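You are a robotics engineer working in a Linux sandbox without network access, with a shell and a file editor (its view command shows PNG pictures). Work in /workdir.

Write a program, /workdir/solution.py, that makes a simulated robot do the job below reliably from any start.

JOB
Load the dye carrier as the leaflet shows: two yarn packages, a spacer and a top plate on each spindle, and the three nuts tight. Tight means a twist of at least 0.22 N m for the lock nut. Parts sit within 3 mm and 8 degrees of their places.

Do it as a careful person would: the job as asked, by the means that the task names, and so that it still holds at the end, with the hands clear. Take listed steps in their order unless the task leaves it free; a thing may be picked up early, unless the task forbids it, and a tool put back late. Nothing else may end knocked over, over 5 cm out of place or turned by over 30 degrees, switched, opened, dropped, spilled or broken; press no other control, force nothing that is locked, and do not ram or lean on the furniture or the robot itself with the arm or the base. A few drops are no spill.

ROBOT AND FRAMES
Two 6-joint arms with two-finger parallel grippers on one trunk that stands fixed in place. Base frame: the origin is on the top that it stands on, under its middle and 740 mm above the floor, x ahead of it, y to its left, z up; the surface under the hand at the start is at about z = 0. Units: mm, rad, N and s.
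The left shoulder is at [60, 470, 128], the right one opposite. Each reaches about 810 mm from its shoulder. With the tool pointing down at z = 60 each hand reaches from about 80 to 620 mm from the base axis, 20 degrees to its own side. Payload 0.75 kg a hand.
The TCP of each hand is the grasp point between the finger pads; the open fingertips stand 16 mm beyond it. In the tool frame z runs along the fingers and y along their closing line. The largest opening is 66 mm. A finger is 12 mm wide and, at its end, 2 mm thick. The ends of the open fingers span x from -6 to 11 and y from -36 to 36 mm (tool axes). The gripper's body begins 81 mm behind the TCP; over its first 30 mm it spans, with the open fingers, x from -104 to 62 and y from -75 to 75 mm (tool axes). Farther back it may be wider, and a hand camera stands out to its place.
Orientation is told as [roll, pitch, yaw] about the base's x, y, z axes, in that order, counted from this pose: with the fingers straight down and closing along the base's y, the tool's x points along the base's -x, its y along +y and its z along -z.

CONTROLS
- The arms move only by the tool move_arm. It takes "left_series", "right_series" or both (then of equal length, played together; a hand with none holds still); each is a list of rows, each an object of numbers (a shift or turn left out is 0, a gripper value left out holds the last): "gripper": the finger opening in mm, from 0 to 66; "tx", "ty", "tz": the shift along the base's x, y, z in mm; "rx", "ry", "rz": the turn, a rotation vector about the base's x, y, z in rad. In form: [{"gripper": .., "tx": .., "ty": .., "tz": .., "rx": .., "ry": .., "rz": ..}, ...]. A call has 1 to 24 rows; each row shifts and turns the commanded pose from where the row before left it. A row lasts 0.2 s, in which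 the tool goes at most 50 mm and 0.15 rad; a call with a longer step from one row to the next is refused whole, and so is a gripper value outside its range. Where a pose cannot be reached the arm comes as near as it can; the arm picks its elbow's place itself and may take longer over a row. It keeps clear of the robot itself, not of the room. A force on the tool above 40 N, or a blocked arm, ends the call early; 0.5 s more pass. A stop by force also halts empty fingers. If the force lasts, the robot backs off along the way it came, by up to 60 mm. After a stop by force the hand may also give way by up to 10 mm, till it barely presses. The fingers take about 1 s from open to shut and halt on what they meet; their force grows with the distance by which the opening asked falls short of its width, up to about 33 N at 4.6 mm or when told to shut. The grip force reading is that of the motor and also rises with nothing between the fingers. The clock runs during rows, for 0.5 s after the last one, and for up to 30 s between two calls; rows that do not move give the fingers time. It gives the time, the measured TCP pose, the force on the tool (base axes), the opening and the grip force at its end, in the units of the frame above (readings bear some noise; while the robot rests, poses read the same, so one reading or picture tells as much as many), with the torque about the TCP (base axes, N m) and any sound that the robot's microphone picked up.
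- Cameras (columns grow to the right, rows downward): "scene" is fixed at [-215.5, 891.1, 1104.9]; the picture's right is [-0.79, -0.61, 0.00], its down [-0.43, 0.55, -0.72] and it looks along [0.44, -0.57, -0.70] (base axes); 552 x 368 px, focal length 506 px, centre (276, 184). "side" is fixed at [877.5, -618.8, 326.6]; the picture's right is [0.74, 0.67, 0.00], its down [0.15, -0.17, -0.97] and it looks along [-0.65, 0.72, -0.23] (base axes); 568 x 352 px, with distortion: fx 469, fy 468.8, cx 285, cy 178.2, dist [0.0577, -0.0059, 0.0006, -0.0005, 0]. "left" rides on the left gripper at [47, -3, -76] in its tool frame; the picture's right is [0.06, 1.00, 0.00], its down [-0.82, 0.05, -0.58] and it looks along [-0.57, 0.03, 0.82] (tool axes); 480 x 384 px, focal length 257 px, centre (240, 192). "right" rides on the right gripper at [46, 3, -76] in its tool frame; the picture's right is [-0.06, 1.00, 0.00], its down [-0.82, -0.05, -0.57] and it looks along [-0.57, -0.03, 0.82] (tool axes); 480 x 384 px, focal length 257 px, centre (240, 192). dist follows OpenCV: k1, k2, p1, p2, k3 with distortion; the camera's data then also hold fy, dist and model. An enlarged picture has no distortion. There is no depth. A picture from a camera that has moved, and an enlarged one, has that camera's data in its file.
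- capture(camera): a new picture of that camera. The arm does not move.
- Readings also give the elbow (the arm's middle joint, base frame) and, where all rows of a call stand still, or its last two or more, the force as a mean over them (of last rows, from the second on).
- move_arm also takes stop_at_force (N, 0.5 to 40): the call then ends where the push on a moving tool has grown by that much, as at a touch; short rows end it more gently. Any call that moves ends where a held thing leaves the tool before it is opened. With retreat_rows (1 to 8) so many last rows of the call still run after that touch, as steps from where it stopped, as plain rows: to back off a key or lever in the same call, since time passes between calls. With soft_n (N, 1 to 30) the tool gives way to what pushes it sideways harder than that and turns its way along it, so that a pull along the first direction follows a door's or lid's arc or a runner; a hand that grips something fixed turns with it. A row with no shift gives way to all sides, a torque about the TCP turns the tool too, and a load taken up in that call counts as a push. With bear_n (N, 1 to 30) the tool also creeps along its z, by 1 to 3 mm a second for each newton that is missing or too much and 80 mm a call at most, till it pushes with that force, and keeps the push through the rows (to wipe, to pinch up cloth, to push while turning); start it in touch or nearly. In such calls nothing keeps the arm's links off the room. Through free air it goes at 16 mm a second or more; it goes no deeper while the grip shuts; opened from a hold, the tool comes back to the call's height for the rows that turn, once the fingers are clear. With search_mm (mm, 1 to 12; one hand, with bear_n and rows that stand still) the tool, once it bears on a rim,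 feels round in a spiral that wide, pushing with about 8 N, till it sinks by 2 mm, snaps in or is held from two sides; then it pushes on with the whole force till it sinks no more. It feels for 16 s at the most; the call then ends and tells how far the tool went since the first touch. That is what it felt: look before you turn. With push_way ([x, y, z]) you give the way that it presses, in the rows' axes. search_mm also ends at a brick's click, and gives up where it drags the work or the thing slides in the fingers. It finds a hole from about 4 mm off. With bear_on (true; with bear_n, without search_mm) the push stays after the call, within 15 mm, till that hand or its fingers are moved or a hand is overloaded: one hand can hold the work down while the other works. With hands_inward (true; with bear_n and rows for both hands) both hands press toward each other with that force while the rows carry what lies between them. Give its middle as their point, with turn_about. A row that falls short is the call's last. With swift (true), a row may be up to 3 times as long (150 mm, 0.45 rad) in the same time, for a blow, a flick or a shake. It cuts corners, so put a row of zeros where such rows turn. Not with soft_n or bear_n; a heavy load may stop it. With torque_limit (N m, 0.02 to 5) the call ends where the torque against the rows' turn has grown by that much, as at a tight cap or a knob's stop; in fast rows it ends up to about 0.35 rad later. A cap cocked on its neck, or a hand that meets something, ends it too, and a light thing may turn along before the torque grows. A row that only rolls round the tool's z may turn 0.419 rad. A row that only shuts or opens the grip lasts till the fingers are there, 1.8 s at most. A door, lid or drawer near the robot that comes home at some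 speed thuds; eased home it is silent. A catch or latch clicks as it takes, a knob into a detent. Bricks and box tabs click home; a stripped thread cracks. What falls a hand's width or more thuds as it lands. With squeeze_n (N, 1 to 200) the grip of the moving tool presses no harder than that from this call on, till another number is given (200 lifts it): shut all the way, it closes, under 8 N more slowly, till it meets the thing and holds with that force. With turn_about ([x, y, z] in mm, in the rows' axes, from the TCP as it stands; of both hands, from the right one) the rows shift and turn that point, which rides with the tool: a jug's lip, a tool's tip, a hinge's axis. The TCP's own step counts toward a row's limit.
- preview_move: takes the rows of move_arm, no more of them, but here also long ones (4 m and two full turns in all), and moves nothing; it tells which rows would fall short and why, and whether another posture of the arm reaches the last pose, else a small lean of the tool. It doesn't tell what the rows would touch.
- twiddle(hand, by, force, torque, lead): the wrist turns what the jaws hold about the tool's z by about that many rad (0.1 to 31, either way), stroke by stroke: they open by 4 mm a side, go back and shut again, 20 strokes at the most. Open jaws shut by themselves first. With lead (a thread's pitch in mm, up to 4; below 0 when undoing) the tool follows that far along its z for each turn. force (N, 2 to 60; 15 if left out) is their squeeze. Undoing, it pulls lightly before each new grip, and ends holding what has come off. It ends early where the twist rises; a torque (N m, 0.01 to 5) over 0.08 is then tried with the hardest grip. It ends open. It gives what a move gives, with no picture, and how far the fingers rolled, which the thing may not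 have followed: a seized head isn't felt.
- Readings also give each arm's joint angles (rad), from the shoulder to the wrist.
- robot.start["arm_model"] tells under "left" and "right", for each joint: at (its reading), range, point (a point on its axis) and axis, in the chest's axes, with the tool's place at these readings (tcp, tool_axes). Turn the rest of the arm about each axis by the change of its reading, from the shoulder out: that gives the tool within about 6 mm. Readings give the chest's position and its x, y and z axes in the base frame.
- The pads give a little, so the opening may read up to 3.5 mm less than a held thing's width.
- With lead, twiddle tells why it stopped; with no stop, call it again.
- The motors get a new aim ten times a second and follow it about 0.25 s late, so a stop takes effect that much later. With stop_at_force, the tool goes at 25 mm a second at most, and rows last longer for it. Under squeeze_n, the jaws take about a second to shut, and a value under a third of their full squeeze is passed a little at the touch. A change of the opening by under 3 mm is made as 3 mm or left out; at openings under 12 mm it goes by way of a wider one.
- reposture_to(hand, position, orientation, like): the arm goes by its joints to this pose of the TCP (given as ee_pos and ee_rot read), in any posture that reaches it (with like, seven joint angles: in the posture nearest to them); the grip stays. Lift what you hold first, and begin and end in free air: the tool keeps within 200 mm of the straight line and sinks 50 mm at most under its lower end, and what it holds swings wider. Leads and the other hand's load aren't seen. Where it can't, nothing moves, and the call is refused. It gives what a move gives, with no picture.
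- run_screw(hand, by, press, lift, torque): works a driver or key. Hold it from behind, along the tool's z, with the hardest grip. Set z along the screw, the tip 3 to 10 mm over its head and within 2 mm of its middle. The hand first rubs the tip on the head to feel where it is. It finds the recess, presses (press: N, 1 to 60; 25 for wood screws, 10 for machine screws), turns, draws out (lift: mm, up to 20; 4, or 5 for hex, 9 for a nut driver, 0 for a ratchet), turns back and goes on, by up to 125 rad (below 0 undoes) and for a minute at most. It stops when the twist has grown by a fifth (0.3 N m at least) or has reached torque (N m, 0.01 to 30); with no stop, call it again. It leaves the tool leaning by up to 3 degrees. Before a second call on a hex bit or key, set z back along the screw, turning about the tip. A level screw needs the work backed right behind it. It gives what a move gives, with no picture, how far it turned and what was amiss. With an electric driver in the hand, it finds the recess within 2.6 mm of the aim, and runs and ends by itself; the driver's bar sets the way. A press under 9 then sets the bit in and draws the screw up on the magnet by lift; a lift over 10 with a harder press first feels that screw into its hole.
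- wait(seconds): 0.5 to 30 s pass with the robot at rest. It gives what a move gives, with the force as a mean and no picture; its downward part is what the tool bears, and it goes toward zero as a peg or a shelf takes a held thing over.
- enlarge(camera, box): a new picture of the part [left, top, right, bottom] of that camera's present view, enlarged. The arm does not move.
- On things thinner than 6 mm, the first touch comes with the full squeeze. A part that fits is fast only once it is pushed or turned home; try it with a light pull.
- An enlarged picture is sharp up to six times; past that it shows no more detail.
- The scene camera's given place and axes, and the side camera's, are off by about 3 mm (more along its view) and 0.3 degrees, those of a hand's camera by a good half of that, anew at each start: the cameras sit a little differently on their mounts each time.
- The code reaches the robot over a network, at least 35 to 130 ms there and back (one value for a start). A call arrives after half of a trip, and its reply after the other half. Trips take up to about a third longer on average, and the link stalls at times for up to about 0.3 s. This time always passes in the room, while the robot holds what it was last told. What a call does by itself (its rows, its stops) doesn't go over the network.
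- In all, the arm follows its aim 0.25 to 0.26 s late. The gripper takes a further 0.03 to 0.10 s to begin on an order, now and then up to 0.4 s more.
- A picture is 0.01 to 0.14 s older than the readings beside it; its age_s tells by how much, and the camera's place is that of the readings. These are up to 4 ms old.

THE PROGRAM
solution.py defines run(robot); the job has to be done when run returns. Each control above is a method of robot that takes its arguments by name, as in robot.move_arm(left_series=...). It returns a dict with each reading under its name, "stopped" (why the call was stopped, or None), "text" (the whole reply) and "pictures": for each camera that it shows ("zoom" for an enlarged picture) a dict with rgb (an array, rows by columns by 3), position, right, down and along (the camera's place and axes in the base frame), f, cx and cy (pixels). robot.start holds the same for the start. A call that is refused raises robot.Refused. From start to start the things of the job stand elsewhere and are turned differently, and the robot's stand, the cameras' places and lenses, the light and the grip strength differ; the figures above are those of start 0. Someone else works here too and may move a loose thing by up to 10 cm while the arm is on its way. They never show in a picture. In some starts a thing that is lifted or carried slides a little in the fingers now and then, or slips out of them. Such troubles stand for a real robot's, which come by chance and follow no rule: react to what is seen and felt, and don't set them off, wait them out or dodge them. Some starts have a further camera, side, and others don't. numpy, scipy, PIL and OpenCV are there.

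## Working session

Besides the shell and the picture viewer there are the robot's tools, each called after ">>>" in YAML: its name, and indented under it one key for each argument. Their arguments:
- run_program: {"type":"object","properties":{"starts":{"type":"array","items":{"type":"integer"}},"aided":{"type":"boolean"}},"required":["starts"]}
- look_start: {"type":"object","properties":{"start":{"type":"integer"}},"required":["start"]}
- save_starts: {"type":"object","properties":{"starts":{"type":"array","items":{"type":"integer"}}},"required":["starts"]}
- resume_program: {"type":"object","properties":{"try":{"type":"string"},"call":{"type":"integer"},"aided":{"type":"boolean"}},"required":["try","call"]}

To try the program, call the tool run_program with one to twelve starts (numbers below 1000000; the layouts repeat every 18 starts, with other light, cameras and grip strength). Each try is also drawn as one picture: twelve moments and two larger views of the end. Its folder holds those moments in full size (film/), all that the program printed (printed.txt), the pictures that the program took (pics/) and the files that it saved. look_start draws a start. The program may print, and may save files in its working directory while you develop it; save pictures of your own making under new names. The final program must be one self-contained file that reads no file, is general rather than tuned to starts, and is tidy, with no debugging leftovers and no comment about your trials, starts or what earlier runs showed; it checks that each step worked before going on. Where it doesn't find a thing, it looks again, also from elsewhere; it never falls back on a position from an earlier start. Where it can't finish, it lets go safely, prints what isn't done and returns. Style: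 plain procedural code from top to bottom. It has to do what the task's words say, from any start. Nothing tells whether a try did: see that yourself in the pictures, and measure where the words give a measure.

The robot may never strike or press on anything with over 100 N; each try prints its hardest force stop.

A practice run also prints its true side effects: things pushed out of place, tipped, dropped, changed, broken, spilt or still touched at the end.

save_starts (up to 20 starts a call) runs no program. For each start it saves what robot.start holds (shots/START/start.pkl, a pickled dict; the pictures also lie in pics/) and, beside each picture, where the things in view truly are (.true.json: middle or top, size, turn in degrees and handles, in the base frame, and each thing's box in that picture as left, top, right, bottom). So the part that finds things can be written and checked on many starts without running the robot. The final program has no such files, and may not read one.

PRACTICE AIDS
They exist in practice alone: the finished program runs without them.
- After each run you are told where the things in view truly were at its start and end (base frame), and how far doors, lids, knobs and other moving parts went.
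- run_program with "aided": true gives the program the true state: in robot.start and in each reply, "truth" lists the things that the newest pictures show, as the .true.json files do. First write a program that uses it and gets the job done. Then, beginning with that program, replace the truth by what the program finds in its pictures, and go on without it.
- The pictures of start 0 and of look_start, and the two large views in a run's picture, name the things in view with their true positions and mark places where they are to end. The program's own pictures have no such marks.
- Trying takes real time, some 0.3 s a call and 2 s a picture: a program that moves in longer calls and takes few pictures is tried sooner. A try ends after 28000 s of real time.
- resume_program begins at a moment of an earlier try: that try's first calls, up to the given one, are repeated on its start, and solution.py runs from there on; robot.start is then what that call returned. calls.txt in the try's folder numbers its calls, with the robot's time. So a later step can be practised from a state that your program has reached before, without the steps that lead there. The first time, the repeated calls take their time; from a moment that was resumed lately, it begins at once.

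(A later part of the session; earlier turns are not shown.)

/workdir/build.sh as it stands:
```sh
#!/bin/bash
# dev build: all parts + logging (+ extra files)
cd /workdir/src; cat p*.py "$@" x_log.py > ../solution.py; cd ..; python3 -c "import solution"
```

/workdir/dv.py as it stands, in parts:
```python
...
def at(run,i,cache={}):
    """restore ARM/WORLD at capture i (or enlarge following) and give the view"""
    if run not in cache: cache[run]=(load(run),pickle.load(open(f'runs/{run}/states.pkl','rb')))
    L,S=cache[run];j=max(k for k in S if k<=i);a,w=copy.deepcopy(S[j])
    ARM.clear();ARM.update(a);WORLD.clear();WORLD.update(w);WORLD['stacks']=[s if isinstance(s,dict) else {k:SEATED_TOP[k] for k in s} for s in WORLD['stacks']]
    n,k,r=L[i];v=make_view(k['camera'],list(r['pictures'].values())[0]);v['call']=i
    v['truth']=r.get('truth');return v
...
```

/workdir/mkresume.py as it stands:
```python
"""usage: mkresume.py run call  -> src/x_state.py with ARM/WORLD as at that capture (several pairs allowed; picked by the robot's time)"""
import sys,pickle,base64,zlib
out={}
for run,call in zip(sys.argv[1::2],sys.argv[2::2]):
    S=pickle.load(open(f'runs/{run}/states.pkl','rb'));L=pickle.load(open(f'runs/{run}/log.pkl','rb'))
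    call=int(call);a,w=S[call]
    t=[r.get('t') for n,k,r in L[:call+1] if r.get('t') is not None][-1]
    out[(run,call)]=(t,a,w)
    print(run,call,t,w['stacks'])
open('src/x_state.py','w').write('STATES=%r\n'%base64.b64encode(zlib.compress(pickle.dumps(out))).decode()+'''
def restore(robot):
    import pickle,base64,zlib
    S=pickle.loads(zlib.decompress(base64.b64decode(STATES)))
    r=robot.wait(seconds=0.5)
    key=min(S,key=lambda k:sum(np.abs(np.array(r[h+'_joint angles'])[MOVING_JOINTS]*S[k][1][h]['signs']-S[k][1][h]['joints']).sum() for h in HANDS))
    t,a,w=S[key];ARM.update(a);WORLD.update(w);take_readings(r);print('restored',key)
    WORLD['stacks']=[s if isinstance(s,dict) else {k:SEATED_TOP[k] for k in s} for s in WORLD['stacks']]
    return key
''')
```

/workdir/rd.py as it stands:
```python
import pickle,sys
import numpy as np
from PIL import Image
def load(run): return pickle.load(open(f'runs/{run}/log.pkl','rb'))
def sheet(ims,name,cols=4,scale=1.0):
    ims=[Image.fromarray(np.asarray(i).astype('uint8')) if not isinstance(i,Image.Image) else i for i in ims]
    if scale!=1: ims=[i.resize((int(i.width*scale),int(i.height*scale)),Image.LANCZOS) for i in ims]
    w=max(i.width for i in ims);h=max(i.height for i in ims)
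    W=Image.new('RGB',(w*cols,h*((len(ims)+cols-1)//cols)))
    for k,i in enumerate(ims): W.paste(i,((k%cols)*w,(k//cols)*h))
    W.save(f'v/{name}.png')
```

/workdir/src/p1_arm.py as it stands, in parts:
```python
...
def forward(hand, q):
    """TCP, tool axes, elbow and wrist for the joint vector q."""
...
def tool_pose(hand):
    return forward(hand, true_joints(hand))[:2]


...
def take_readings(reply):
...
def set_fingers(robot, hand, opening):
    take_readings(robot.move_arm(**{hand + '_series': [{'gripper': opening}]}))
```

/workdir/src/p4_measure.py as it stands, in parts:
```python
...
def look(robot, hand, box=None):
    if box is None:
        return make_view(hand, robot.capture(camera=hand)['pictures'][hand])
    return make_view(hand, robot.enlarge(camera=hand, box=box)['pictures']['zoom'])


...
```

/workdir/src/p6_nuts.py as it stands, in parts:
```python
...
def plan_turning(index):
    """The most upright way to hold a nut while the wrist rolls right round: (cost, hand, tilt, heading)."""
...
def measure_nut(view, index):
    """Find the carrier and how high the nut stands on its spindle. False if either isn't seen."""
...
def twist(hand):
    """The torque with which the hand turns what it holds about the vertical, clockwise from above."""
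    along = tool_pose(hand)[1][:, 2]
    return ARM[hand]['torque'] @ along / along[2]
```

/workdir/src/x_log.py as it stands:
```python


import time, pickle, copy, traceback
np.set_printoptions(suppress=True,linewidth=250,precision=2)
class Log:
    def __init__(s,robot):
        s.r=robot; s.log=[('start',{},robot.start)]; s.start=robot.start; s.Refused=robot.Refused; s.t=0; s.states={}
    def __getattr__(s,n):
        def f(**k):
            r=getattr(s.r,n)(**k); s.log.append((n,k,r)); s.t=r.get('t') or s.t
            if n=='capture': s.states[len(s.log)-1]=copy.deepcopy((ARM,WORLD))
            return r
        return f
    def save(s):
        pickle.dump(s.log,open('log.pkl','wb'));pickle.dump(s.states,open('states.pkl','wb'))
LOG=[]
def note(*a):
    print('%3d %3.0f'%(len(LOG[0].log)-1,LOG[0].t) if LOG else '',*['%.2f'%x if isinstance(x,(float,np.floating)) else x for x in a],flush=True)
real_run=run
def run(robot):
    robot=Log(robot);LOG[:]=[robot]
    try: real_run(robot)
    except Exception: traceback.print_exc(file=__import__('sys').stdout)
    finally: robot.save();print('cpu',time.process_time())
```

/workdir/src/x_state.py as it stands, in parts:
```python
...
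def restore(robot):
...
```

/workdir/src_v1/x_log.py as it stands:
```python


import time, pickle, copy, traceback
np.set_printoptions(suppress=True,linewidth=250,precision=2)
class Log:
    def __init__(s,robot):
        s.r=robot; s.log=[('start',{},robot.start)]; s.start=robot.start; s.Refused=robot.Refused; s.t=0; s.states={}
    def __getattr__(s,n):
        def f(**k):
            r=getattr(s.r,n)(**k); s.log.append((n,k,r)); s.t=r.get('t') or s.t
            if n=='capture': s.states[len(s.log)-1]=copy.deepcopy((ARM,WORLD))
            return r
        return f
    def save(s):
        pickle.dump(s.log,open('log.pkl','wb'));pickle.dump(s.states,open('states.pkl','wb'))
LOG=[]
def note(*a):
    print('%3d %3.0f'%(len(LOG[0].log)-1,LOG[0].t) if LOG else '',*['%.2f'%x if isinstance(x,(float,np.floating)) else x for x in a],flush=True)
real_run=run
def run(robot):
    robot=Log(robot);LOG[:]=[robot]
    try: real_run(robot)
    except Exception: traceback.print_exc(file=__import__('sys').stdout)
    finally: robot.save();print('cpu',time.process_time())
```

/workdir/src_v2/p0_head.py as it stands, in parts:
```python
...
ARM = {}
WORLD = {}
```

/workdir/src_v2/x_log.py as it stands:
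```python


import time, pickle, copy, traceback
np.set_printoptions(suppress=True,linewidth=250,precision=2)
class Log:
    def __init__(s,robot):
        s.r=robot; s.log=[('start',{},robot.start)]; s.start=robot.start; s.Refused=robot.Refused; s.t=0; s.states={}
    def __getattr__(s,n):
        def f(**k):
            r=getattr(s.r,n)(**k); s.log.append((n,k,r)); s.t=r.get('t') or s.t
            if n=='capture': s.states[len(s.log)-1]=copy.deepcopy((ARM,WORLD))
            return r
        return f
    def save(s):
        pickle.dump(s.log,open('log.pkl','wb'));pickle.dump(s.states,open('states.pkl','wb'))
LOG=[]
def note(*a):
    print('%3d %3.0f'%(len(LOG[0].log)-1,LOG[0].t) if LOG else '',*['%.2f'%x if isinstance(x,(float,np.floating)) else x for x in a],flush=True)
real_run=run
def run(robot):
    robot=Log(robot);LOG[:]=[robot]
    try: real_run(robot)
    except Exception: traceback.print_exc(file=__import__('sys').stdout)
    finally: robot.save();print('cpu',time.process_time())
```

```bash
cd /workdir; head -75 runs/017_start18/printed.txt | cut -c1-220
```

```text
restored ('016_start18', 159)
  1 241 left 0.00
  6 249   carrier [0.62 0.2  0.  ] -1.01 0.50
  6 249   fit nut [387.75  54.35 183.59] [ 0. -0.  1.] 0.57 1.00
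  8 251   carrier [-0.07 -0.23  0.  ] 0.04 0.47
  8 251   fit nut [387.67  54.25 183.05] [-0.  0.  1.] 0.46 0.99
  9 254 [('dye ', [330.0, 46.0, 90.0], -82.0), ('lock', [387.0, 54.0, 176.0], 154.0)] [ 0.43 -0.38 -4.92]
 10 261   roll [ 0.25  0.8   9.47  3.85 -3.5  -9.18] [ 0.33  1.01 -3.2 ] -0.00 [ 6.7 -7.1  2.9] 27.30 8.00
 11 265   roll [ 0.25 -1.2  -4.53 -0.15  1.5   5.82] [ 0.24 -0.14  1.97] -0.03 [ 3.5 -4.1  1.6] 42.30 0.00
 12 265   carrier [0.26 0.33 0.  ] 0.35 0.51
 12 265   fit nut [388.13  54.46 183.61] [-0. -0.  1.] 0.44 1.00
 12 265 [('dye ', [330.0, 47.0, 90.0], -82.0), ('lock', [387.0, 55.0, 176.0], 179.0)]
 13 270   roll [  2.13   2.8  -15.25  -0.15  12.21 -16.18] [0.75 0.83 2.99] 0.06 [-1.   1.5 -6.3] 29.10 9.10
 14 275   roll [-1.15  2.8   5.75 -0.15 -3.79 10.82] [-0.44 -0.48 -3.17] -0.04 [ 0.2  0.5 -1.9] 42.30 0.10
 15 275   carrier [-0.02 -0.12  0.  ] -0.04 0.49
 15 275   fit nut [387.88  54.34 182.74] [-0. -0.  1.] 0.43 1.00
 15 275 [('dye ', [330.0, 47.0, 90.0], -82.0), ('lock', [388.0, 55.0, 175.0], -147.0)]
 16 280   roll [  1.06  -1.78  11.05   1.85  -7.5  -14.18] [ 0.74  0.79 -2.31] 0.02 [-2.5  3.6 -2.7] 29.10 9.20
 17 284   roll [ 1.06 -3.78 -1.95 -1.15  1.5  11.82] [0.23 0.49 2.58] -0.01 [-3.4  4.5 -3.7] 42.00 0.00
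 18 284   carrier [0.18 0.17 0.  ] -0.07 0.49
 18 284   fit nut [388.14  54.54 181.49] [-0.  0.  1.] 0.45 1.00
 18 284 [('dye ', [330.0, 47.0, 90.0], -82.0), ('lock', [388.0, 55.0, 174.0], -115.0)]
 19 290   roll [ 0.95 -7.39  0.31  1.85 -0.16 -9.18] [0.42 0.87 3.82] 0.04 [-0.4  0.3  0.6] 29.40 8.40
 20 294   roll [ -1.05  -7.39  14.31  -0.15 -11.16  11.82] [-0.71 -0.29 -0.31] 0.02 [ 1.5 -2.1  1.4] 41.40 0.10
 21 294   carrier [-0.    0.13  0.  ] -0.06 0.47
 21 294   fit nut [388.11  54.38 180.33] [-0.  0.  1.] 0.43 0.77
 21 294 [('dye ', [330.0, 47.0, 90.0], -82.0), ('lock', [388.0, 55.0, 173.0], -86.0)]
 22 300   roll [  1.86  -7.49   8.93  -1.15  -5.68 -16.18] [0.25 0.9  1.33] 0.03 [-1.5  2.5  0.7] 29.10 9.20
 23 304   roll [-1.43 -5.49 -7.07 -0.15  5.32  8.82] [-0.85 -0.2   4.98] 0.01 [-3.   4.7 -3.1] 42.00 0.00
 24 304   carrier [-0.26 -0.56  0.  ] 0.23 0.48
 24 304   fit nut [387.78  54.3  178.65] [-0.  0.  1.] 0.54 0.99
 24 304 [('dye ', [330.0, 47.0, 90.0], -82.0), ('lock', [388.0, 55.0, 171.0], -55.0)]
 25 309   roll [  2.4   -7.94   0.45  -1.15  -1.75 -16.18] [0.85 0.85 4.07] 0.02 [-3.8  5.   0. ] 29.10 8.70
 26 313   roll [-0.6  -5.94  0.45 -0.15 -1.75  8.82] [-0.29 -0.19  3.01] 0.03 [-1.4  0.7 -0.3] 42.00 0.10
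 27 313   carrier [0.06 0.33 0.  ] -0.27 0.47
 27 313   fit nut [387.88  54.26 177.43] [-0.  0.  1.] 0.51 0.99
 27 313 [('dye ', [330.0, 47.0, 90.0], -82.0), ('lock', [388.0, 55.0, 170.0], -24.0)]
 28 319   roll [  1.18  -2.6    3.91   3.85  -0.55 -12.18] [0.83 1.42 0.22] 0.01 [ 2.7 -1.3  8. ] 29.70 8.00
 29 323   roll [-0.82 -2.6   9.91 -1.15 -3.55  6.82] [-1.07  0.28 -1.55] -0.07 [-2.8  4.6 -2.2] 41.70 0.00
 30 323   carrier [ 0.16 -0.15  0.  ] 0.03 0.47
 30 323   fit nut [387.99  54.25 175.88] [0. 0. 1.] 0.47 0.99
 30 323 [('dye ', [330.0, 47.0, 90.0], -82.0), ('lock', [388.0, 55.0, 169.0], 9.0)]
 31 328   roll [  1.09   2.92   3.75   3.85 -13.9  -12.18] [ 2.63 -0.93 -2.65] 0.03 [-3.5  4.6 -1.7] 29.40 10.10
 32 332   roll [-2.91  2.92 -3.25 -5.15  2.1  11.82] [-1.89 -1.74 -0.58] 0.04 [-1.5  2.7 -1.3] 42.30 0.10
 33 332   carrier [-0.06  0.08  0.  ] 0.33 0.49
 33 332   fit nut [387.93  54.57 174.96] [0. 0. 1.] 0.44 1.00
 33 332 [('dye ', [330.0, 47.0, 90.0], -82.0), ('lock', [388.0, 55.0, 167.0], 64.0)]
 34 337   roll [   16.05     6.33    -5.49    13.85    17.92 -2674.18] [ 7.18  8.94 -1.68] 0.04 [2.  1.1 0.7] 10.80 0.90
 34 337 STOP left stopped in row 11 (left hand): the held thing left the tool; the commanded pose is now the measured one []
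 35 340   roll [ -24.24   38.33 -124.49   -7.15  103.92   -0.18] [-12.19  -7.43  16.21] -0.05 [-8.6  7.3 -4.2] 41.40 0.00
 36 340   carrier [11.52  0.93  0.  ] -0.92 0.11
 36 340 [('dye ', [347.0, 52.0, 90.0], -97.0), ('lock', [404.0, 45.0, 167.0], 46.0)]
 37 347   roll [   2.05   34.33 -145.49  -14.15  115.92  -16.18] [-2.31  0.29 24.4 ] 0.01 [-7.3  8.9 -4.5] 0.00 1.60
 38 352   roll [ -10.24   25.33 -138.49    8.85  110.92   -0.18] [-4.24 -0.6  27.11] -0.01 [-6.1  8.5 -4.5] 42.30 0.20
 39 352   carrier [17.12  4.66  0.  ] 2.35 0.10
 39 352 [('dye ', [352.0, 55.0, 90.0], -92.0), ('lock', [410.0, 53.0, 167.0], 51.0)]
 40 358   roll [   1.05   20.33 -128.49   -8.15  105.92  -17.18] [-2.46  1.48 26.86] -0.04 [-8.3  9.6 -4.6] 0.90 0.10
 41 363   roll [  -8.24   24.33 -136.49    6.85  110.92    1.82] [-3.9   0.06 27.06] -0.03 [-5.   6.2 -4.1] 42.30 0.00
 42 363   carrier [27.58  1.93  0.  ] 1.03 0.25
 42 363 [('dye ', [357.0, 56.0, 90.0], -88.0), ('lock', [415.0, 58.0, 167.0], 56.0)]
 43 366   roll [-11.95  -9.67 -16.49  13.85  10.92 -13.18] [-3.13 -2.09 10.01] 0.04 [ 7.5 -9.9  3.3] 42.30 0.10
 46 368 [-0.89  0.66  0.72 -0.04  1.77 -0.29] 0.02 [0.16 0.04 0.02] [ 6.4 -8.3  2.5] 0.00 [('dye ', [357.0, 56.0, 90.0], -88.0), ('lock', [415.0, 58.0, 167.0], 56.0)] [] None
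 47 369 [-0.89  0.66  0.71 -0.04  1.77 -0.27] 0.02 [-0.02 -0.08  0.02] [-0.9  0.5 -1.6] 0.00 [('dye ', [357.0, 56.0, 90.0], -88.0), ('lock', [415.0, 58.0, 167.0], 56.0)] [] None
 48 370 [-0.89  0.66  0.71 -0.04  1.77 -0.24] 0.03 [0.06 0.03 0.03] [ 2.3 -2.8  0.4] 0.00 [('dye ', [357.0, 56.0, 90.0], -88.0), ('lock', [415.0, 58.0, 167.0], 56.0)] [] None
 50 370 [-0.89  0.66  0.71 -0.04  1.77 -0.22] 0.03 [0.07 0.01 0.03] [ 2.6 -2.8  0.3] 0.00 [('dye ', [357.0, 56.0, 90.0], -88.0), ('lock', [415.0, 58.0, 167.0], 56.0)] [] None
 51 371 [-0.89  0.66  0.71 -0.04  1.77 -0.19] 0.03 [0.09 0.   0.03] [ 4.4 -4.8  2.2] 0.00 [('dye ', [357.0, 56.0, 90.0], -88.0), ('lock', [415.0, 58.0, 167.0], 56.0)] [] None
 52 372 [-0.89  0.65  0.71 -0.04  1.77 -0.17] -0.00 [0.14 0.06 0.  ] [ 5.5 -6.7  3.8] 0.00 [('dye ', [357.0, 56.0, 90.0], -88.0), ('lock', [415.0, 58.0, 167.0], 56.0)] [] None
 54 373 [-0.89  0.65  0.7  -0.05  1.78 -0.14] 0.02 [-0.07 -0.11  0.02] [-4.6  4.8 -4.3] 0.00 [('dye ', [357.0, 56.0, 90.0], -88.0), ('lock', [415.0, 58.0, 167.0], 56.0)] [] None
 55 374 [-0.89  0.65  0.7  -0.05  1.78 -0.12] 0.01 [-0.1  -0.13  0.01] [-4.6  5.7 -3.5] 0.00 [('dye ', [357.0, 56.0, 90.0], -88.0), ('lock', [415.0, 58.0, 167.0], 56.0)] [] None
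 56 374 [-0.89  0.65  0.69 -0.05  1.78 -0.09] 0.02 [-0.08 -0.1   0.02] [-6.1  6.4 -4.8] 0.00 [('dye ', [357.0, 56.0, 90.0], -88.0), ('lock', [415.0, 58.0, 167.0], 56.0)] [] None
 58 375 [-0.89  0.65  0.69 -0.05  1.78 -0.07] -0.01 [ 0.11  0.07 -0.01] [ 1.1 -1.   0.6] 0.00 [('dye ', [357.0, 56.0, 90.0], -88.0), ('lock', [415.0, 58.0, 167.0], 56.0)] [] None
 59 376 [-0.89  0.65  0.69 -0.05  1.79 -0.04] 0.03 [-0.12 -0.09  0.03] [-4.2  3.9 -4.3] 0.00 [('dye ', [357.0, 56.0, 90.0], -88.0), ('lock', [415.0, 58.0, 167.0], 56.0)] [] None
 60 377 [-0.89  0.65  0.69 -0.05  1.79 -0.02] 0.01 [0.1  0.11 0.01] [ 2.  -2.7  1.3] 0.00 [('dye ', [357.0, 56.0, 90.0], -88.0), ('lock', [415.0, 58.0, 167.0], 56.0)] [] None
 62 378 [-0.89  0.65  0.68 -0.05  1.8   0.01] 0.02 [-0.1  -0.1   0.02] [-6.1  6.6 -5.1] 0.00 [('dye ', [357.0, 56.0, 90.0], -88.0), ('lock', [415.0, 58.0, 167.0], 56.0)] [] None
 63 379 [-0.89  0.65  0.68 -0.06  1.8   0.03] 0.02 [ 0.   -0.03  0.02] [-3.9  3.1 -1.5] 0.00 [('dye ', [357.0, 56.0, 90.0], -88.0), ('lock', [415.0, 58.0, 167.0], 56.0)] [] None
```

```bash
cd /workdir; python3 - <<'E'
from dv import *
L=load('017_start18')
for i in (32,34,35):
    n,k,r=L[i]
    print(i,n);print([{a:round(b,3) for a,b in row.items()} for row in k['left_series'][:5]],len(k['left_series']))
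    print('\n'.join(l for l in r['text'].split('\n') if not l.startswith(('right','chest'))))
v=at('017_start18',33);arm=ARM['left']
print(arm['lag']*1e3, arm['trim']*1e3)
print(forward('left',arm['command'])[0],forward('left',arm['joints'])[0],(arm['command']-arm['joints'])*1e3)
E
```

```text
32 move_arm
[{'gripper': 42}, {'tx': -1.021, 'ty': 0.429, 'tz': 1.066, 'rx': 0.001, 'ry': 0.003, 'rz': -0.001}, {'rx': 0.015, 'ry': 0.014, 'rz': 0.386}, {'rx': 0.015, 'ry': 0.014, 'rz': 0.386}, {'rx': 0.015, 'ry': 0.014, 'rz': 0.386}] 17
t: 332.4
left_ee_pos: [385.7, 55.9, 177.9]
left_ee_rot: [0.056, -0.002, 2.002]
left_ft_force: [-1.5, 2.7, -1.3]
left_ft_torque: [-0.09, -0.03, 0.04]
left_gripper_width: 42.3
left_grip_force: 0.1
left_joint angles: [0.885, 0.677, 0.0, 0.716, 0.056, 1.763, 2.896]
left_elbow: [209.1, 289.2, 324.0]
left joints allow a turn about the tool's z of: [5.934, 0.0]
34 move_arm
[{'gripper': 0}, {'tx': 0.443, 'ty': 1.078, 'tz': -1.111, 'rx': 0.001, 'ry': -0.002, 'rz': 0.002}, {'rx': -0.014, 'ry': -0.014, 'rz': -0.386}, {'rx': -0.014, 'ry': -0.014, 'rz': -0.386}, {'rx': -0.014, 'ry': -0.014, 'rz': -0.386}] 17
t: 337.1
left_ee_pos: [393.8, 66.3, 176.1]
left_ee_rot: [-0.042, 0.023, -1.091]
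left_ft_force: [2.0, 1.1, 0.7]
left_ft_torque: [-0.02, 0.05, 0.04]
left_gripper_width: 10.8
left_grip_force: 0.9
left_joint angles: [0.866, 0.677, 0.0, 0.723, 0.037, 1.773, -0.218]
left_elbow: [212.0, 290.9, 325.1]
left joints allow a turn about the tool's z of: [2.793, -3.142]
stopped in row 11 (left hand): the held thing left the tool; the commanded pose is now the measured one
35 move_arm
[{'gripper': 42}, {'tx': -9.439, 'ty': -9.809, 'tz': 12.329, 'rx': -0.042, 'ry': -0.012, 'rz': -0.022}, {'rx': 0.014, 'ry': 0.016, 'rz': 0.39}, {'rx': 0.014, 'ry': 0.016, 'rz': 0.39}, {'rx': 0.014, 'ry': 0.016, 'rz': 0.39}] 10
t: 340.1
left_ee_pos: [375.1, 50.6, 194.5]
left_ee_rot: [0.061, -0.016, 1.986]
left_ft_force: [-8.6, 7.3, -4.2]
left_ft_torque: [-0.02, -0.14, -0.05]
left_gripper_width: 41.4
left_grip_force: 0.0
left_joint angles: [0.906, 0.709, 0.0, 0.604, 0.058, 1.859, 2.908]
left_elbow: [208.0, 281.2, 317.0]
left joints allow a turn about the tool's z of: [5.934, 0.0]
[[ 0.47  0.    3.79]
 [10.12  0.06 18.18]
 [10.99 -0.03 10.36]
 [-0.67  0.07  0.16]
 [-3.67  0.04  3.52]
 [ 0.6   0.    2.73]] [-2.49  9.34  2.3  -3.84  1.56 -4.  ]
[384.84  56.33 188.9 ] [385.13  55.47 178.47] [ -0.04 -17.03  -5.04   1.72   3.18 -12.41]
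```

```bash
cd /workdir; head -3 runs/017_start18/calls.txt; grep -n "capture" runs/017_start18/calls.txt | sed -n '/ 3[0-4][0-9]\./p'; wc -l runs/017_start18/calls.txt
```

```text
1 6.2 s reposture_to
2 7.6 s reposture_to
3 8.6 s wait
183:183 303.7 s capture
186:186 313.5 s capture
189:189 323.1 s capture
192:192 332.5 s capture
195:195 340.1 s capture
245 runs/017_start18/calls.txt
```

```bash
cd /workdir; python3 mkresume.py 017_start18 33; cat > src/x_tight2.py <<'E'

def truth(robot):
    for n,k,r in robot.log[::-1]:
        if 'truth' in r: return [(t['name'][:4],t['centre'],t['yaw']) for t in r['truth'] if 'carrier' in t['name'] or ('nut' in t['name'] and t['centre'][2]>100)]
def sounds(r): return [l for l in r['text'].split('\n') if any(w in l for w in ('sound','hear','click','crack'))]
def run(robot):
    restore(robot)
    index=[bool(s) for s in WORLD['stacks']].index(True)
    cost,hand,tilt,heading=plan_turning(index);arm=ARM[hand];note(hand,np.degrees(tilt))
    measure_nut(look(robot,hand),index);note(truth(robot))
    take_readings(robot.move_arm(**{hand+'_series':[{'gripper':0}]},squeeze_n=200))
    total=0
    for i in range(36):
        r=take_readings(robot.move_arm(**{hand+'_series':[{'rz':-.03}]}));total+=.03
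        if i%3==0: look(robot,hand)
        note('%.3f %.3f'%(total,arm['joints'][5]+2.9),twist(hand),arm['torque'],arm['force'],tool_pose(hand)[0],arm['opening'],truth(robot),sounds(r),r['stopped'])
        if twist(hand)>.8: break
    set_fingers(robot,hand,66)
    measure_nut(look(robot,hand),index);note(truth(robot))
    print('.\n'*25)
E
./build.sh x_state.py x_tight2.py
```

```text
017_start18 33 332.4 [{'cotton': 91, 'spacer': 101, 'polyester': 145, 'plate': 159, 'nut': np.float64(175.8802885940334)}, {}, {}]
```

>>> resume_program:
  try: "017_start18"
  call: 192
  aided: true

```text
start 18: the program ran to its end; ended at 367 s after 53 calls; force stops 0; side effects: none; picture: runs/018_start18/film.png
truly, at the start (base frame, mm): dye carrier middle [330.0, 46.0, 90.0], turned -82.0 degrees; cotton package middle [359.0, 390.0, 35.0], turned -17.0 degrees; spacer middle [339.0, -132.0, 10.0], turned -89.0 degrees; polyester package middle [275.0, 379.0, 27.0], turned -87.0 degrees; top plate middle [421.0, -131.0, 12.0], turned -89.0 degrees; cotton package middle [187.0, 334.0, 32.0], turned 99.0 degrees; spacer middle [340.0, -212.0, 10.0], turned -89.0 degrees; polyester package middle [399.0, 302.0, 27.0], turned -87.0 degrees; top plate middle [422.0, -211.0, 12.0], turned -89.0 degrees; cotton package middle [403.0, 219.0, 35.0], turned -87.0 degrees; spacer middle [297.0, -295.0, 10.0], turned -120.0 degrees; polyester package middle [244.0, 241.0, 27.0], turned -84.0 degrees; top plate middle [422.0, -291.0, 12.0], turned -89.0 degrees; lock nut middle [248.0, -229.0, 13.0], turned -41.0 degrees; lock nut middle [192.0, -143.0, 8.0], turned 43.0 degrees; lock nut middle [172.0, -284.0, 8.0], turned 53.0 degrees
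truly, at the end (base frame, mm): dye carrier middle [333.0, 49.0, 90.0], turned -78.0 degrees; cotton package middle [358.0, 391.0, 35.0], turned -17.0 degrees; spacer middle [390.0, 61.0, 97.0], turned -108.0 degrees; polyester package middle [274.0, 380.0, 27.0], turned -88.0 degrees; top plate middle [421.0, -131.0, 12.0], turned -90.0 degrees; cotton package middle [186.0, 335.0, 32.0], turned 101.0 degrees; spacer middle [340.0, -212.0, 10.0], turned -90.0 degrees; polyester package middle [398.0, 302.0, 27.0], turned -88.0 degrees; top plate middle [390.0, 60.0, 153.0], turned -36.0 degrees; cotton package middle [390.0, 61.0, 62.0], turned -98.0 degrees; spacer middle [297.0, -295.0, 10.0], turned -120.0 degrees; polyester package middle [391.0, 61.0, 124.0], turned 77.0 degrees; top plate middle [422.0, -291.0, 12.0], turned -90.0 degrees; lock nut middle [390.0, 61.0, 167.0], turned 52.0 degrees; lock nut middle [192.0, -143.0, 8.0], turned 43.0 degrees; lock nut middle [172.0, -284.0, 8.0], turned 53.0 degrees
[388.0, 57.0, 167.0], 50.0)] [] None
 37 356 0.750 0.718 0.30 [-0.27 -0.39  0.29] [-4.7  2.7 -2.3] [386.46  50.53 175.81] 26.70 [('dye ', [331.0, 48.0, 90.0], -81.0), ('lock', [388.0, 57.0, 167.0], 50.0)] [] None
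 38 357 0.780 0.755 0.07 [0.05 0.06 0.07] [ 4.2 -7.1  3.6] [385.77  49.69 175.91] 26.40 [('dye ', [331.0, 48.0, 90.0], -81.0), ('lock', [388.0, 57.0, 167.0], 50.0)] [] None
 39 358 0.810 0.774 0.28 [ 0.   -0.09  0.28] [ 3.5 -5.7  1.2] [385.6   49.91 175.34] 26.40 [('dye ', [331.0, 48.0, 90.0], -81.0), ('lock', [388.0, 57.0, 167.0], 50.0)] [] None
 41 358 0.840 0.814 0.16 [-0.25 -0.32  0.15] [-3.7  1.9 -8.2] [384.71  49.32 175.89] 25.80 [('dye ', [331.0, 48.0, 90.0], -81.0), ('lock', [388.0, 57.0, 167.0], 49.0)] [] None
 42 359 0.870 0.835 0.28 [-0.27 -0.26  0.28] [-6.9  3.9 -8.5] [384.61  48.58 175.78] 25.80 [('dye ', [331.0, 48.0, 90.0], -81.0), ('lock', [388.0, 57.0, 167.0], 49.0)] [] None
 43 360 0.900 0.886 -0.01 [-0.15 -0.18 -0.01] [-4.9  1.5 -5. ] [383.22  48.01 175.79] 24.90 [('dye ', [331.0, 48.0, 90.0], -81.0), ('lock', [388.0, 57.0, 167.0], 49.0)] [] None
 45 361 0.930 0.914 -0.00 [-0.21 -0.11  0.  ] [-4.1  0.5 -0.2] [382.99  47.83 175.79] 24.30 [('dye ', [331.0, 48.0, 90.0], -81.0), ('lock', [388.0, 57.0, 167.0], 49.0)] [] None
 46 362 0.960 0.940 0.01 [-0.25 -0.14  0.01] [-2.7 -1.4 -1. ] [381.6   47.27 175.81] 23.70 [('dye ', [331.0, 48.0, 90.0], -81.0), ('lock', [388.0, 57.0, 167.0], 49.0)] [] None
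 47 362 0.990 0.973 0.02 [-0.23 -0.11  0.02] [-3.7 -0.9 -0.1] [381.77  47.12 175.03] 23.40 [('dye ', [331.0, 48.0, 90.0], -81.0), ('lock', [388.0, 57.0, 167.0], 49.0)] [] None
 49 363 1.020 0.998 0.04 [-0.23 -0.14  0.04] [-2.2 -2.7 -0.2] [381.65  47.28 175.04] 23.10 [('dye ', [331.0, 48.0, 90.0], -81.0), ('lock', [388.0, 57.0, 167.0], 49.0)] [] None
 50 364 1.050 1.036 0.01 [-0.13 -0.05  0.01] [-5.3  4.5 -3.6] [377.3   44.79 175.84] 0.00 [('dye ', [333.0, 49.0, 90.0], -78.0), ('lock', [390.0, 61.0, 167.0], 52.0)] [] stopped in row 1 (left hand): the held thing left the tool; the commanded pose is now the measured one
 51 365 1.080 1.059 0.01 [0.12 0.02 0.01] [ 2.2 -2.5  1.5] [377.07  44.45 176.12] 0.00 [('dye ', [333.0, 49.0, 90.0], -78.0), ('lock', [390.0, 61.0, 167.0], 52.0)] [] None
 53 367   carrier [3.02 2.35 0.  ] 4.05 0.50
 53 367   fit nut [390.39  60.61 174.55] [0. 0. 1.] 0.42 1.00
 53 367 [('dye ', [333.0, 49.0, 90.0], -78.0), ('lock', [390.0, 61.0, 167.0], 52.0)]
.
.
.
.
.
.
.
.
.
.
.
.
.
.
.
.
.
.
.
.
.
.
.
.
.

cpu 2.856626267
```

```bash
cd /workdir; grep -v '^\.$' runs/018_start18/printed.txt | cut -c1-220
```

```text
restored ('017_start18', 33)
  1 334 left 0.00
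  2 334   carrier [0.08 0.28 0.  ] -0.10 0.46
  2 334   fit nut [388.06  54.56 174.56] [-0. -0.  1.] 0.45 1.00
  2 334 [('dye ', [330.0, 47.0, 90.0], -82.0), ('lock', [388.0, 55.0, 167.0], 64.0)]
  5 336 0.030 -0.001 0.30 [-0.11 -0.23  0.3 ] [-4.2  5.7 -0.3] [388.6   54.54 175.83] 28.50 [('dye ', [330.0, 47.0, 90.0], -82.0), ('lock', [388.0, 55.0, 167.0], 63.0)] [] None
  6 337 0.060 0.025 0.38 [-0.12 -0.25  0.38] [-5.1  6.  -2.4] [388.6   54.54 175.83] 28.50 [('dye ', [330.0, 47.0, 90.0], -82.0), ('lock', [388.0, 55.0, 167.0], 62.0)] [] None
  7 338 0.090 0.053 0.45 [ 0.01 -0.28  0.45] [-2.1  2.8  0.5] [388.6   54.54 175.83] 28.50 [('dye ', [330.0, 47.0, 90.0], -82.0), ('lock', [388.0, 55.0, 167.0], 60.0)] [] None
  9 338 0.120 0.085 0.44 [-0.04 -0.37  0.44] [-4.8  5.6 -1.5] [388.78  54.31 176.42] 28.50 [('dye ', [330.0, 47.0, 90.0], -82.0), ('lock', [388.0, 55.0, 167.0], 59.0)] [] None
 10 339 0.150 0.106 0.51 [-0.08 -0.38  0.51] [-4.3  5.5 -1.2] [388.59  54.55 175.36] 28.50 [('dye ', [330.0, 47.0, 90.0], -82.0), ('lock', [388.0, 55.0, 167.0], 57.0)] [] None
 11 340 0.180 0.135 0.54 [-0.02 -0.28  0.54] [-5.1  6.2 -1.9] [388.62  54.51 176.24] 28.50 [('dye ', [330.0, 47.0, 90.0], -82.0), ('lock', [388.0, 55.0, 167.0], 56.0)] [] None
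 13 341 0.210 0.162 0.52 [-0.08 -0.35  0.52] [-5.   5.3 -1.6] [388.43  54.43 176.31] 28.50 [('dye ', [330.0, 47.0, 90.0], -82.0), ('lock', [388.0, 55.0, 167.0], 55.0)] [] None
 14 342 0.240 0.198 0.48 [-0.11 -0.37  0.48] [-5.1  5.4 -2.2] [388.87  53.89 176.36] 28.50 [('dye ', [330.0, 47.0, 90.0], -82.0), ('lock', [388.0, 55.0, 167.0], 55.0)] [] None
 15 343 0.270 0.224 0.53 [ 0.05 -0.18  0.53] [ 0.2 -1.2 -0.1] [389.05  53.97 175.83] 28.50 [('dye ', [330.0, 47.0, 90.0], -82.0), ('lock', [388.0, 55.0, 167.0], 54.0)] [] None
 17 343 0.300 0.252 0.47 [ 0.14 -0.06  0.47] [ 2.3 -1.8 -0.3] [389.17  53.81 175.83] 28.50 [('dye ', [330.0, 47.0, 90.0], -82.0), ('lock', [388.0, 55.0, 167.0], 53.0)] [] None
 18 344 0.330 0.294 0.46 [-0.11 -0.33  0.46] [-3.1  3.7 -2.3] [388.29  52.98 176.54] 28.50 [('dye ', [330.0, 47.0, 90.0], -82.0), ('lock', [388.0, 55.0, 167.0], 53.0)] [] None
 19 345 0.360 0.329 0.32 [-0.04 -0.27  0.32] [ 4.6 -5.9  1. ] [387.76  51.93 175.47] 28.50 [('dye ', [330.0, 47.0, 90.0], -82.0), ('lock', [388.0, 55.0, 167.0], 52.0)] [] None
 21 346 0.390 0.359 0.33 [-0.24 -0.2   0.33] [-1.9  0.9 -2.2] [387.69  52.02 176.06] 28.50 [('dye ', [330.0, 47.0, 90.0], -82.0), ('lock', [387.0, 55.0, 168.0], 52.0)] [] None
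 22 347 0.420 0.387 0.31 [-0.12 -0.26  0.31] [-0.6  0.6 -1. ] [387.69  51.71 175.87] 28.20 [('dye ', [330.0, 47.0, 90.0], -82.0), ('lock', [388.0, 55.0, 167.0], 52.0)] [] None
 23 348 0.450 0.411 0.34 [-0.26 -0.21  0.34] [-3.   1.9 -1.6] [387.95  51.69 175.39] 28.20 [('dye ', [330.0, 47.0, 90.0], -82.0), ('lock', [387.0, 55.0, 168.0], 51.0)] [] None
 25 348 0.480 0.439 0.44 [-0.2  -0.24  0.44] [-3.6  3.4 -1.4] [387.64  51.   175.64] 28.20 [('dye ', [330.0, 47.0, 90.0], -82.0), ('lock', [388.0, 55.0, 167.0], 51.0)] [] None
 26 350 0.510 0.469 0.39 [0.16 0.17 0.39] [  6.8 -10.1   9.1] [387.45  50.6  175.64] 28.20 [('dye ', [330.0, 47.0, 90.0], -82.0), ('lock', [388.0, 55.0, 167.0], 51.0)] [] None
 27 350 0.540 0.498 0.52 [-0.26 -0.28  0.52] [-3.1  0.3 -1.1] [387.41  50.65 175.29] 28.20 [('dye ', [330.0, 47.0, 90.0], -82.0), ('lock', [387.0, 55.0, 167.0], 50.0)] [] None
 29 351 0.570 0.521 0.49 [-0.23 -0.28  0.49] [-3.1 -0.1 -1.5] [387.5   50.54 175.58] 28.20 [('dye ', [330.0, 47.0, 90.0], -82.0), ('lock', [387.0, 55.0, 168.0], 50.0)] [] None
 30 352 0.600 0.553 0.51 [-0.27 -0.33  0.51] [-3.1  0.4 -2.5] [386.83  50.53 175.59] 28.20 [('dye ', [330.0, 47.0, 90.0], -82.0), ('lock', [387.0, 56.0, 168.0], 49.0)] [] None
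 31 353 0.630 0.603 0.15 [-0.23 -0.26  0.15] [-3.1  1.2 -2.2] [386.97  50.98 175.65] 27.60 [('dye ', [331.0, 48.0, 90.0], -81.0), ('lock', [388.0, 57.0, 167.0], 50.0)] [] None
 33 353 0.660 0.633 0.23 [-0.3  -0.22  0.23] [-1.7 -0.1 -1.6] [386.99  50.95 176.16] 27.30 [('dye ', [331.0, 48.0, 90.0], -81.0), ('lock', [388.0, 57.0, 167.0], 50.0)] [] None
 34 354 0.690 0.668 0.17 [-0.25 -0.2   0.17] [-1.4 -0.5 -0.8] [386.28  50.78 175.11] 27.00 [('dye ', [331.0, 48.0, 90.0], -81.0), ('lock', [388.0, 57.0, 168.0], 50.0)] [] None
 35 355 0.720 0.687 0.23 [-0.26 -0.26  0.23] [-4.5  2.6 -2.5] [386.57  50.4  175.07] 27.00 [('dye ', [331.0, 48.0, 90.0], -81.0), ('lock', [388.0, 57.0, 167.0], 50.0)] [] None
 37 356 0.750 0.718 0.30 [-0.27 -0.39  0.29] [-4.7  2.7 -2.3] [386.46  50.53 175.81] 26.70 [('dye ', [331.0, 48.0, 90.0], -81.0), ('lock', [388.0, 57.0, 167.0], 50.0)] [] None
 38 357 0.780 0.755 0.07 [0.05 0.06 0.07] [ 4.2 -7.1  3.6] [385.77  49.69 175.91] 26.40 [('dye ', [331.0, 48.0, 90.0], -81.0), ('lock', [388.0, 57.0, 167.0], 50.0)] [] None
 39 358 0.810 0.774 0.28 [ 0.   -0.09  0.28] [ 3.5 -5.7  1.2] [385.6   49.91 175.34] 26.40 [('dye ', [331.0, 48.0, 90.0], -81.0), ('lock', [388.0, 57.0, 167.0], 50.0)] [] None
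 41 358 0.840 0.814 0.16 [-0.25 -0.32  0.15] [-3.7  1.9 -8.2] [384.71  49.32 175.89] 25.80 [('dye ', [331.0, 48.0, 90.0], -81.0), ('lock', [388.0, 57.0, 167.0], 49.0)] [] None
 42 359 0.870 0.835 0.28 [-0.27 -0.26  0.28] [-6.9  3.9 -8.5] [384.61  48.58 175.78] 25.80 [('dye ', [331.0, 48.0, 90.0], -81.0), ('lock', [388.0, 57.0, 167.0], 49.0)] [] None
 43 360 0.900 0.886 -0.01 [-0.15 -0.18 -0.01] [-4.9  1.5 -5. ] [383.22  48.01 175.79] 24.90 [('dye ', [331.0, 48.0, 90.0], -81.0), ('lock', [388.0, 57.0, 167.0], 49.0)] [] None
 45 361 0.930 0.914 -0.00 [-0.21 -0.11  0.  ] [-4.1  0.5 -0.2] [382.99  47.83 175.79] 24.30 [('dye ', [331.0, 48.0, 90.0], -81.0), ('lock', [388.0, 57.0, 167.0], 49.0)] [] None
 46 362 0.960 0.940 0.01 [-0.25 -0.14  0.01] [-2.7 -1.4 -1. ] [381.6   47.27 175.81] 23.70 [('dye ', [331.0, 48.0, 90.0], -81.0), ('lock', [388.0, 57.0, 167.0], 49.0)] [] None
 47 362 0.990 0.973 0.02 [-0.23 -0.11  0.02] [-3.7 -0.9 -0.1] [381.77  47.12 175.03] 23.40 [('dye ', [331.0, 48.0, 90.0], -81.0), ('lock', [388.0, 57.0, 167.0], 49.0)] [] None
 49 363 1.020 0.998 0.04 [-0.23 -0.14  0.04] [-2.2 -2.7 -0.2] [381.65  47.28 175.04] 23.10 [('dye ', [331.0, 48.0, 90.0], -81.0), ('lock', [388.0, 57.0, 167.0], 49.0)] [] None
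 50 364 1.050 1.036 0.01 [-0.13 -0.05  0.01] [-5.3  4.5 -3.6] [377.3   44.79 175.84] 0.00 [('dye ', [333.0, 49.0, 90.0], -78.0), ('lock', [390.0, 61.0, 167.0], 52.0)] [] stopped in row 1 (left hand): the held thing left 
 51 365 1.080 1.059 0.01 [0.12 0.02 0.01] [ 2.2 -2.5  1.5] [377.07  44.45 176.12] 0.00 [('dye ', [333.0, 49.0, 90.0], -78.0), ('lock', [390.0, 61.0, 167.0], 52.0)] [] None
 53 367   carrier [3.02 2.35 0.  ] 4.05 0.50
 53 367   fit nut [390.39  60.61 174.55] [0. 0. 1.] 0.42 1.00
 53 367 [('dye ', [333.0, 49.0, 90.0], -78.0), ('lock', [390.0, 61.0, 167.0], 52.0)]

cpu 2.856626267
```

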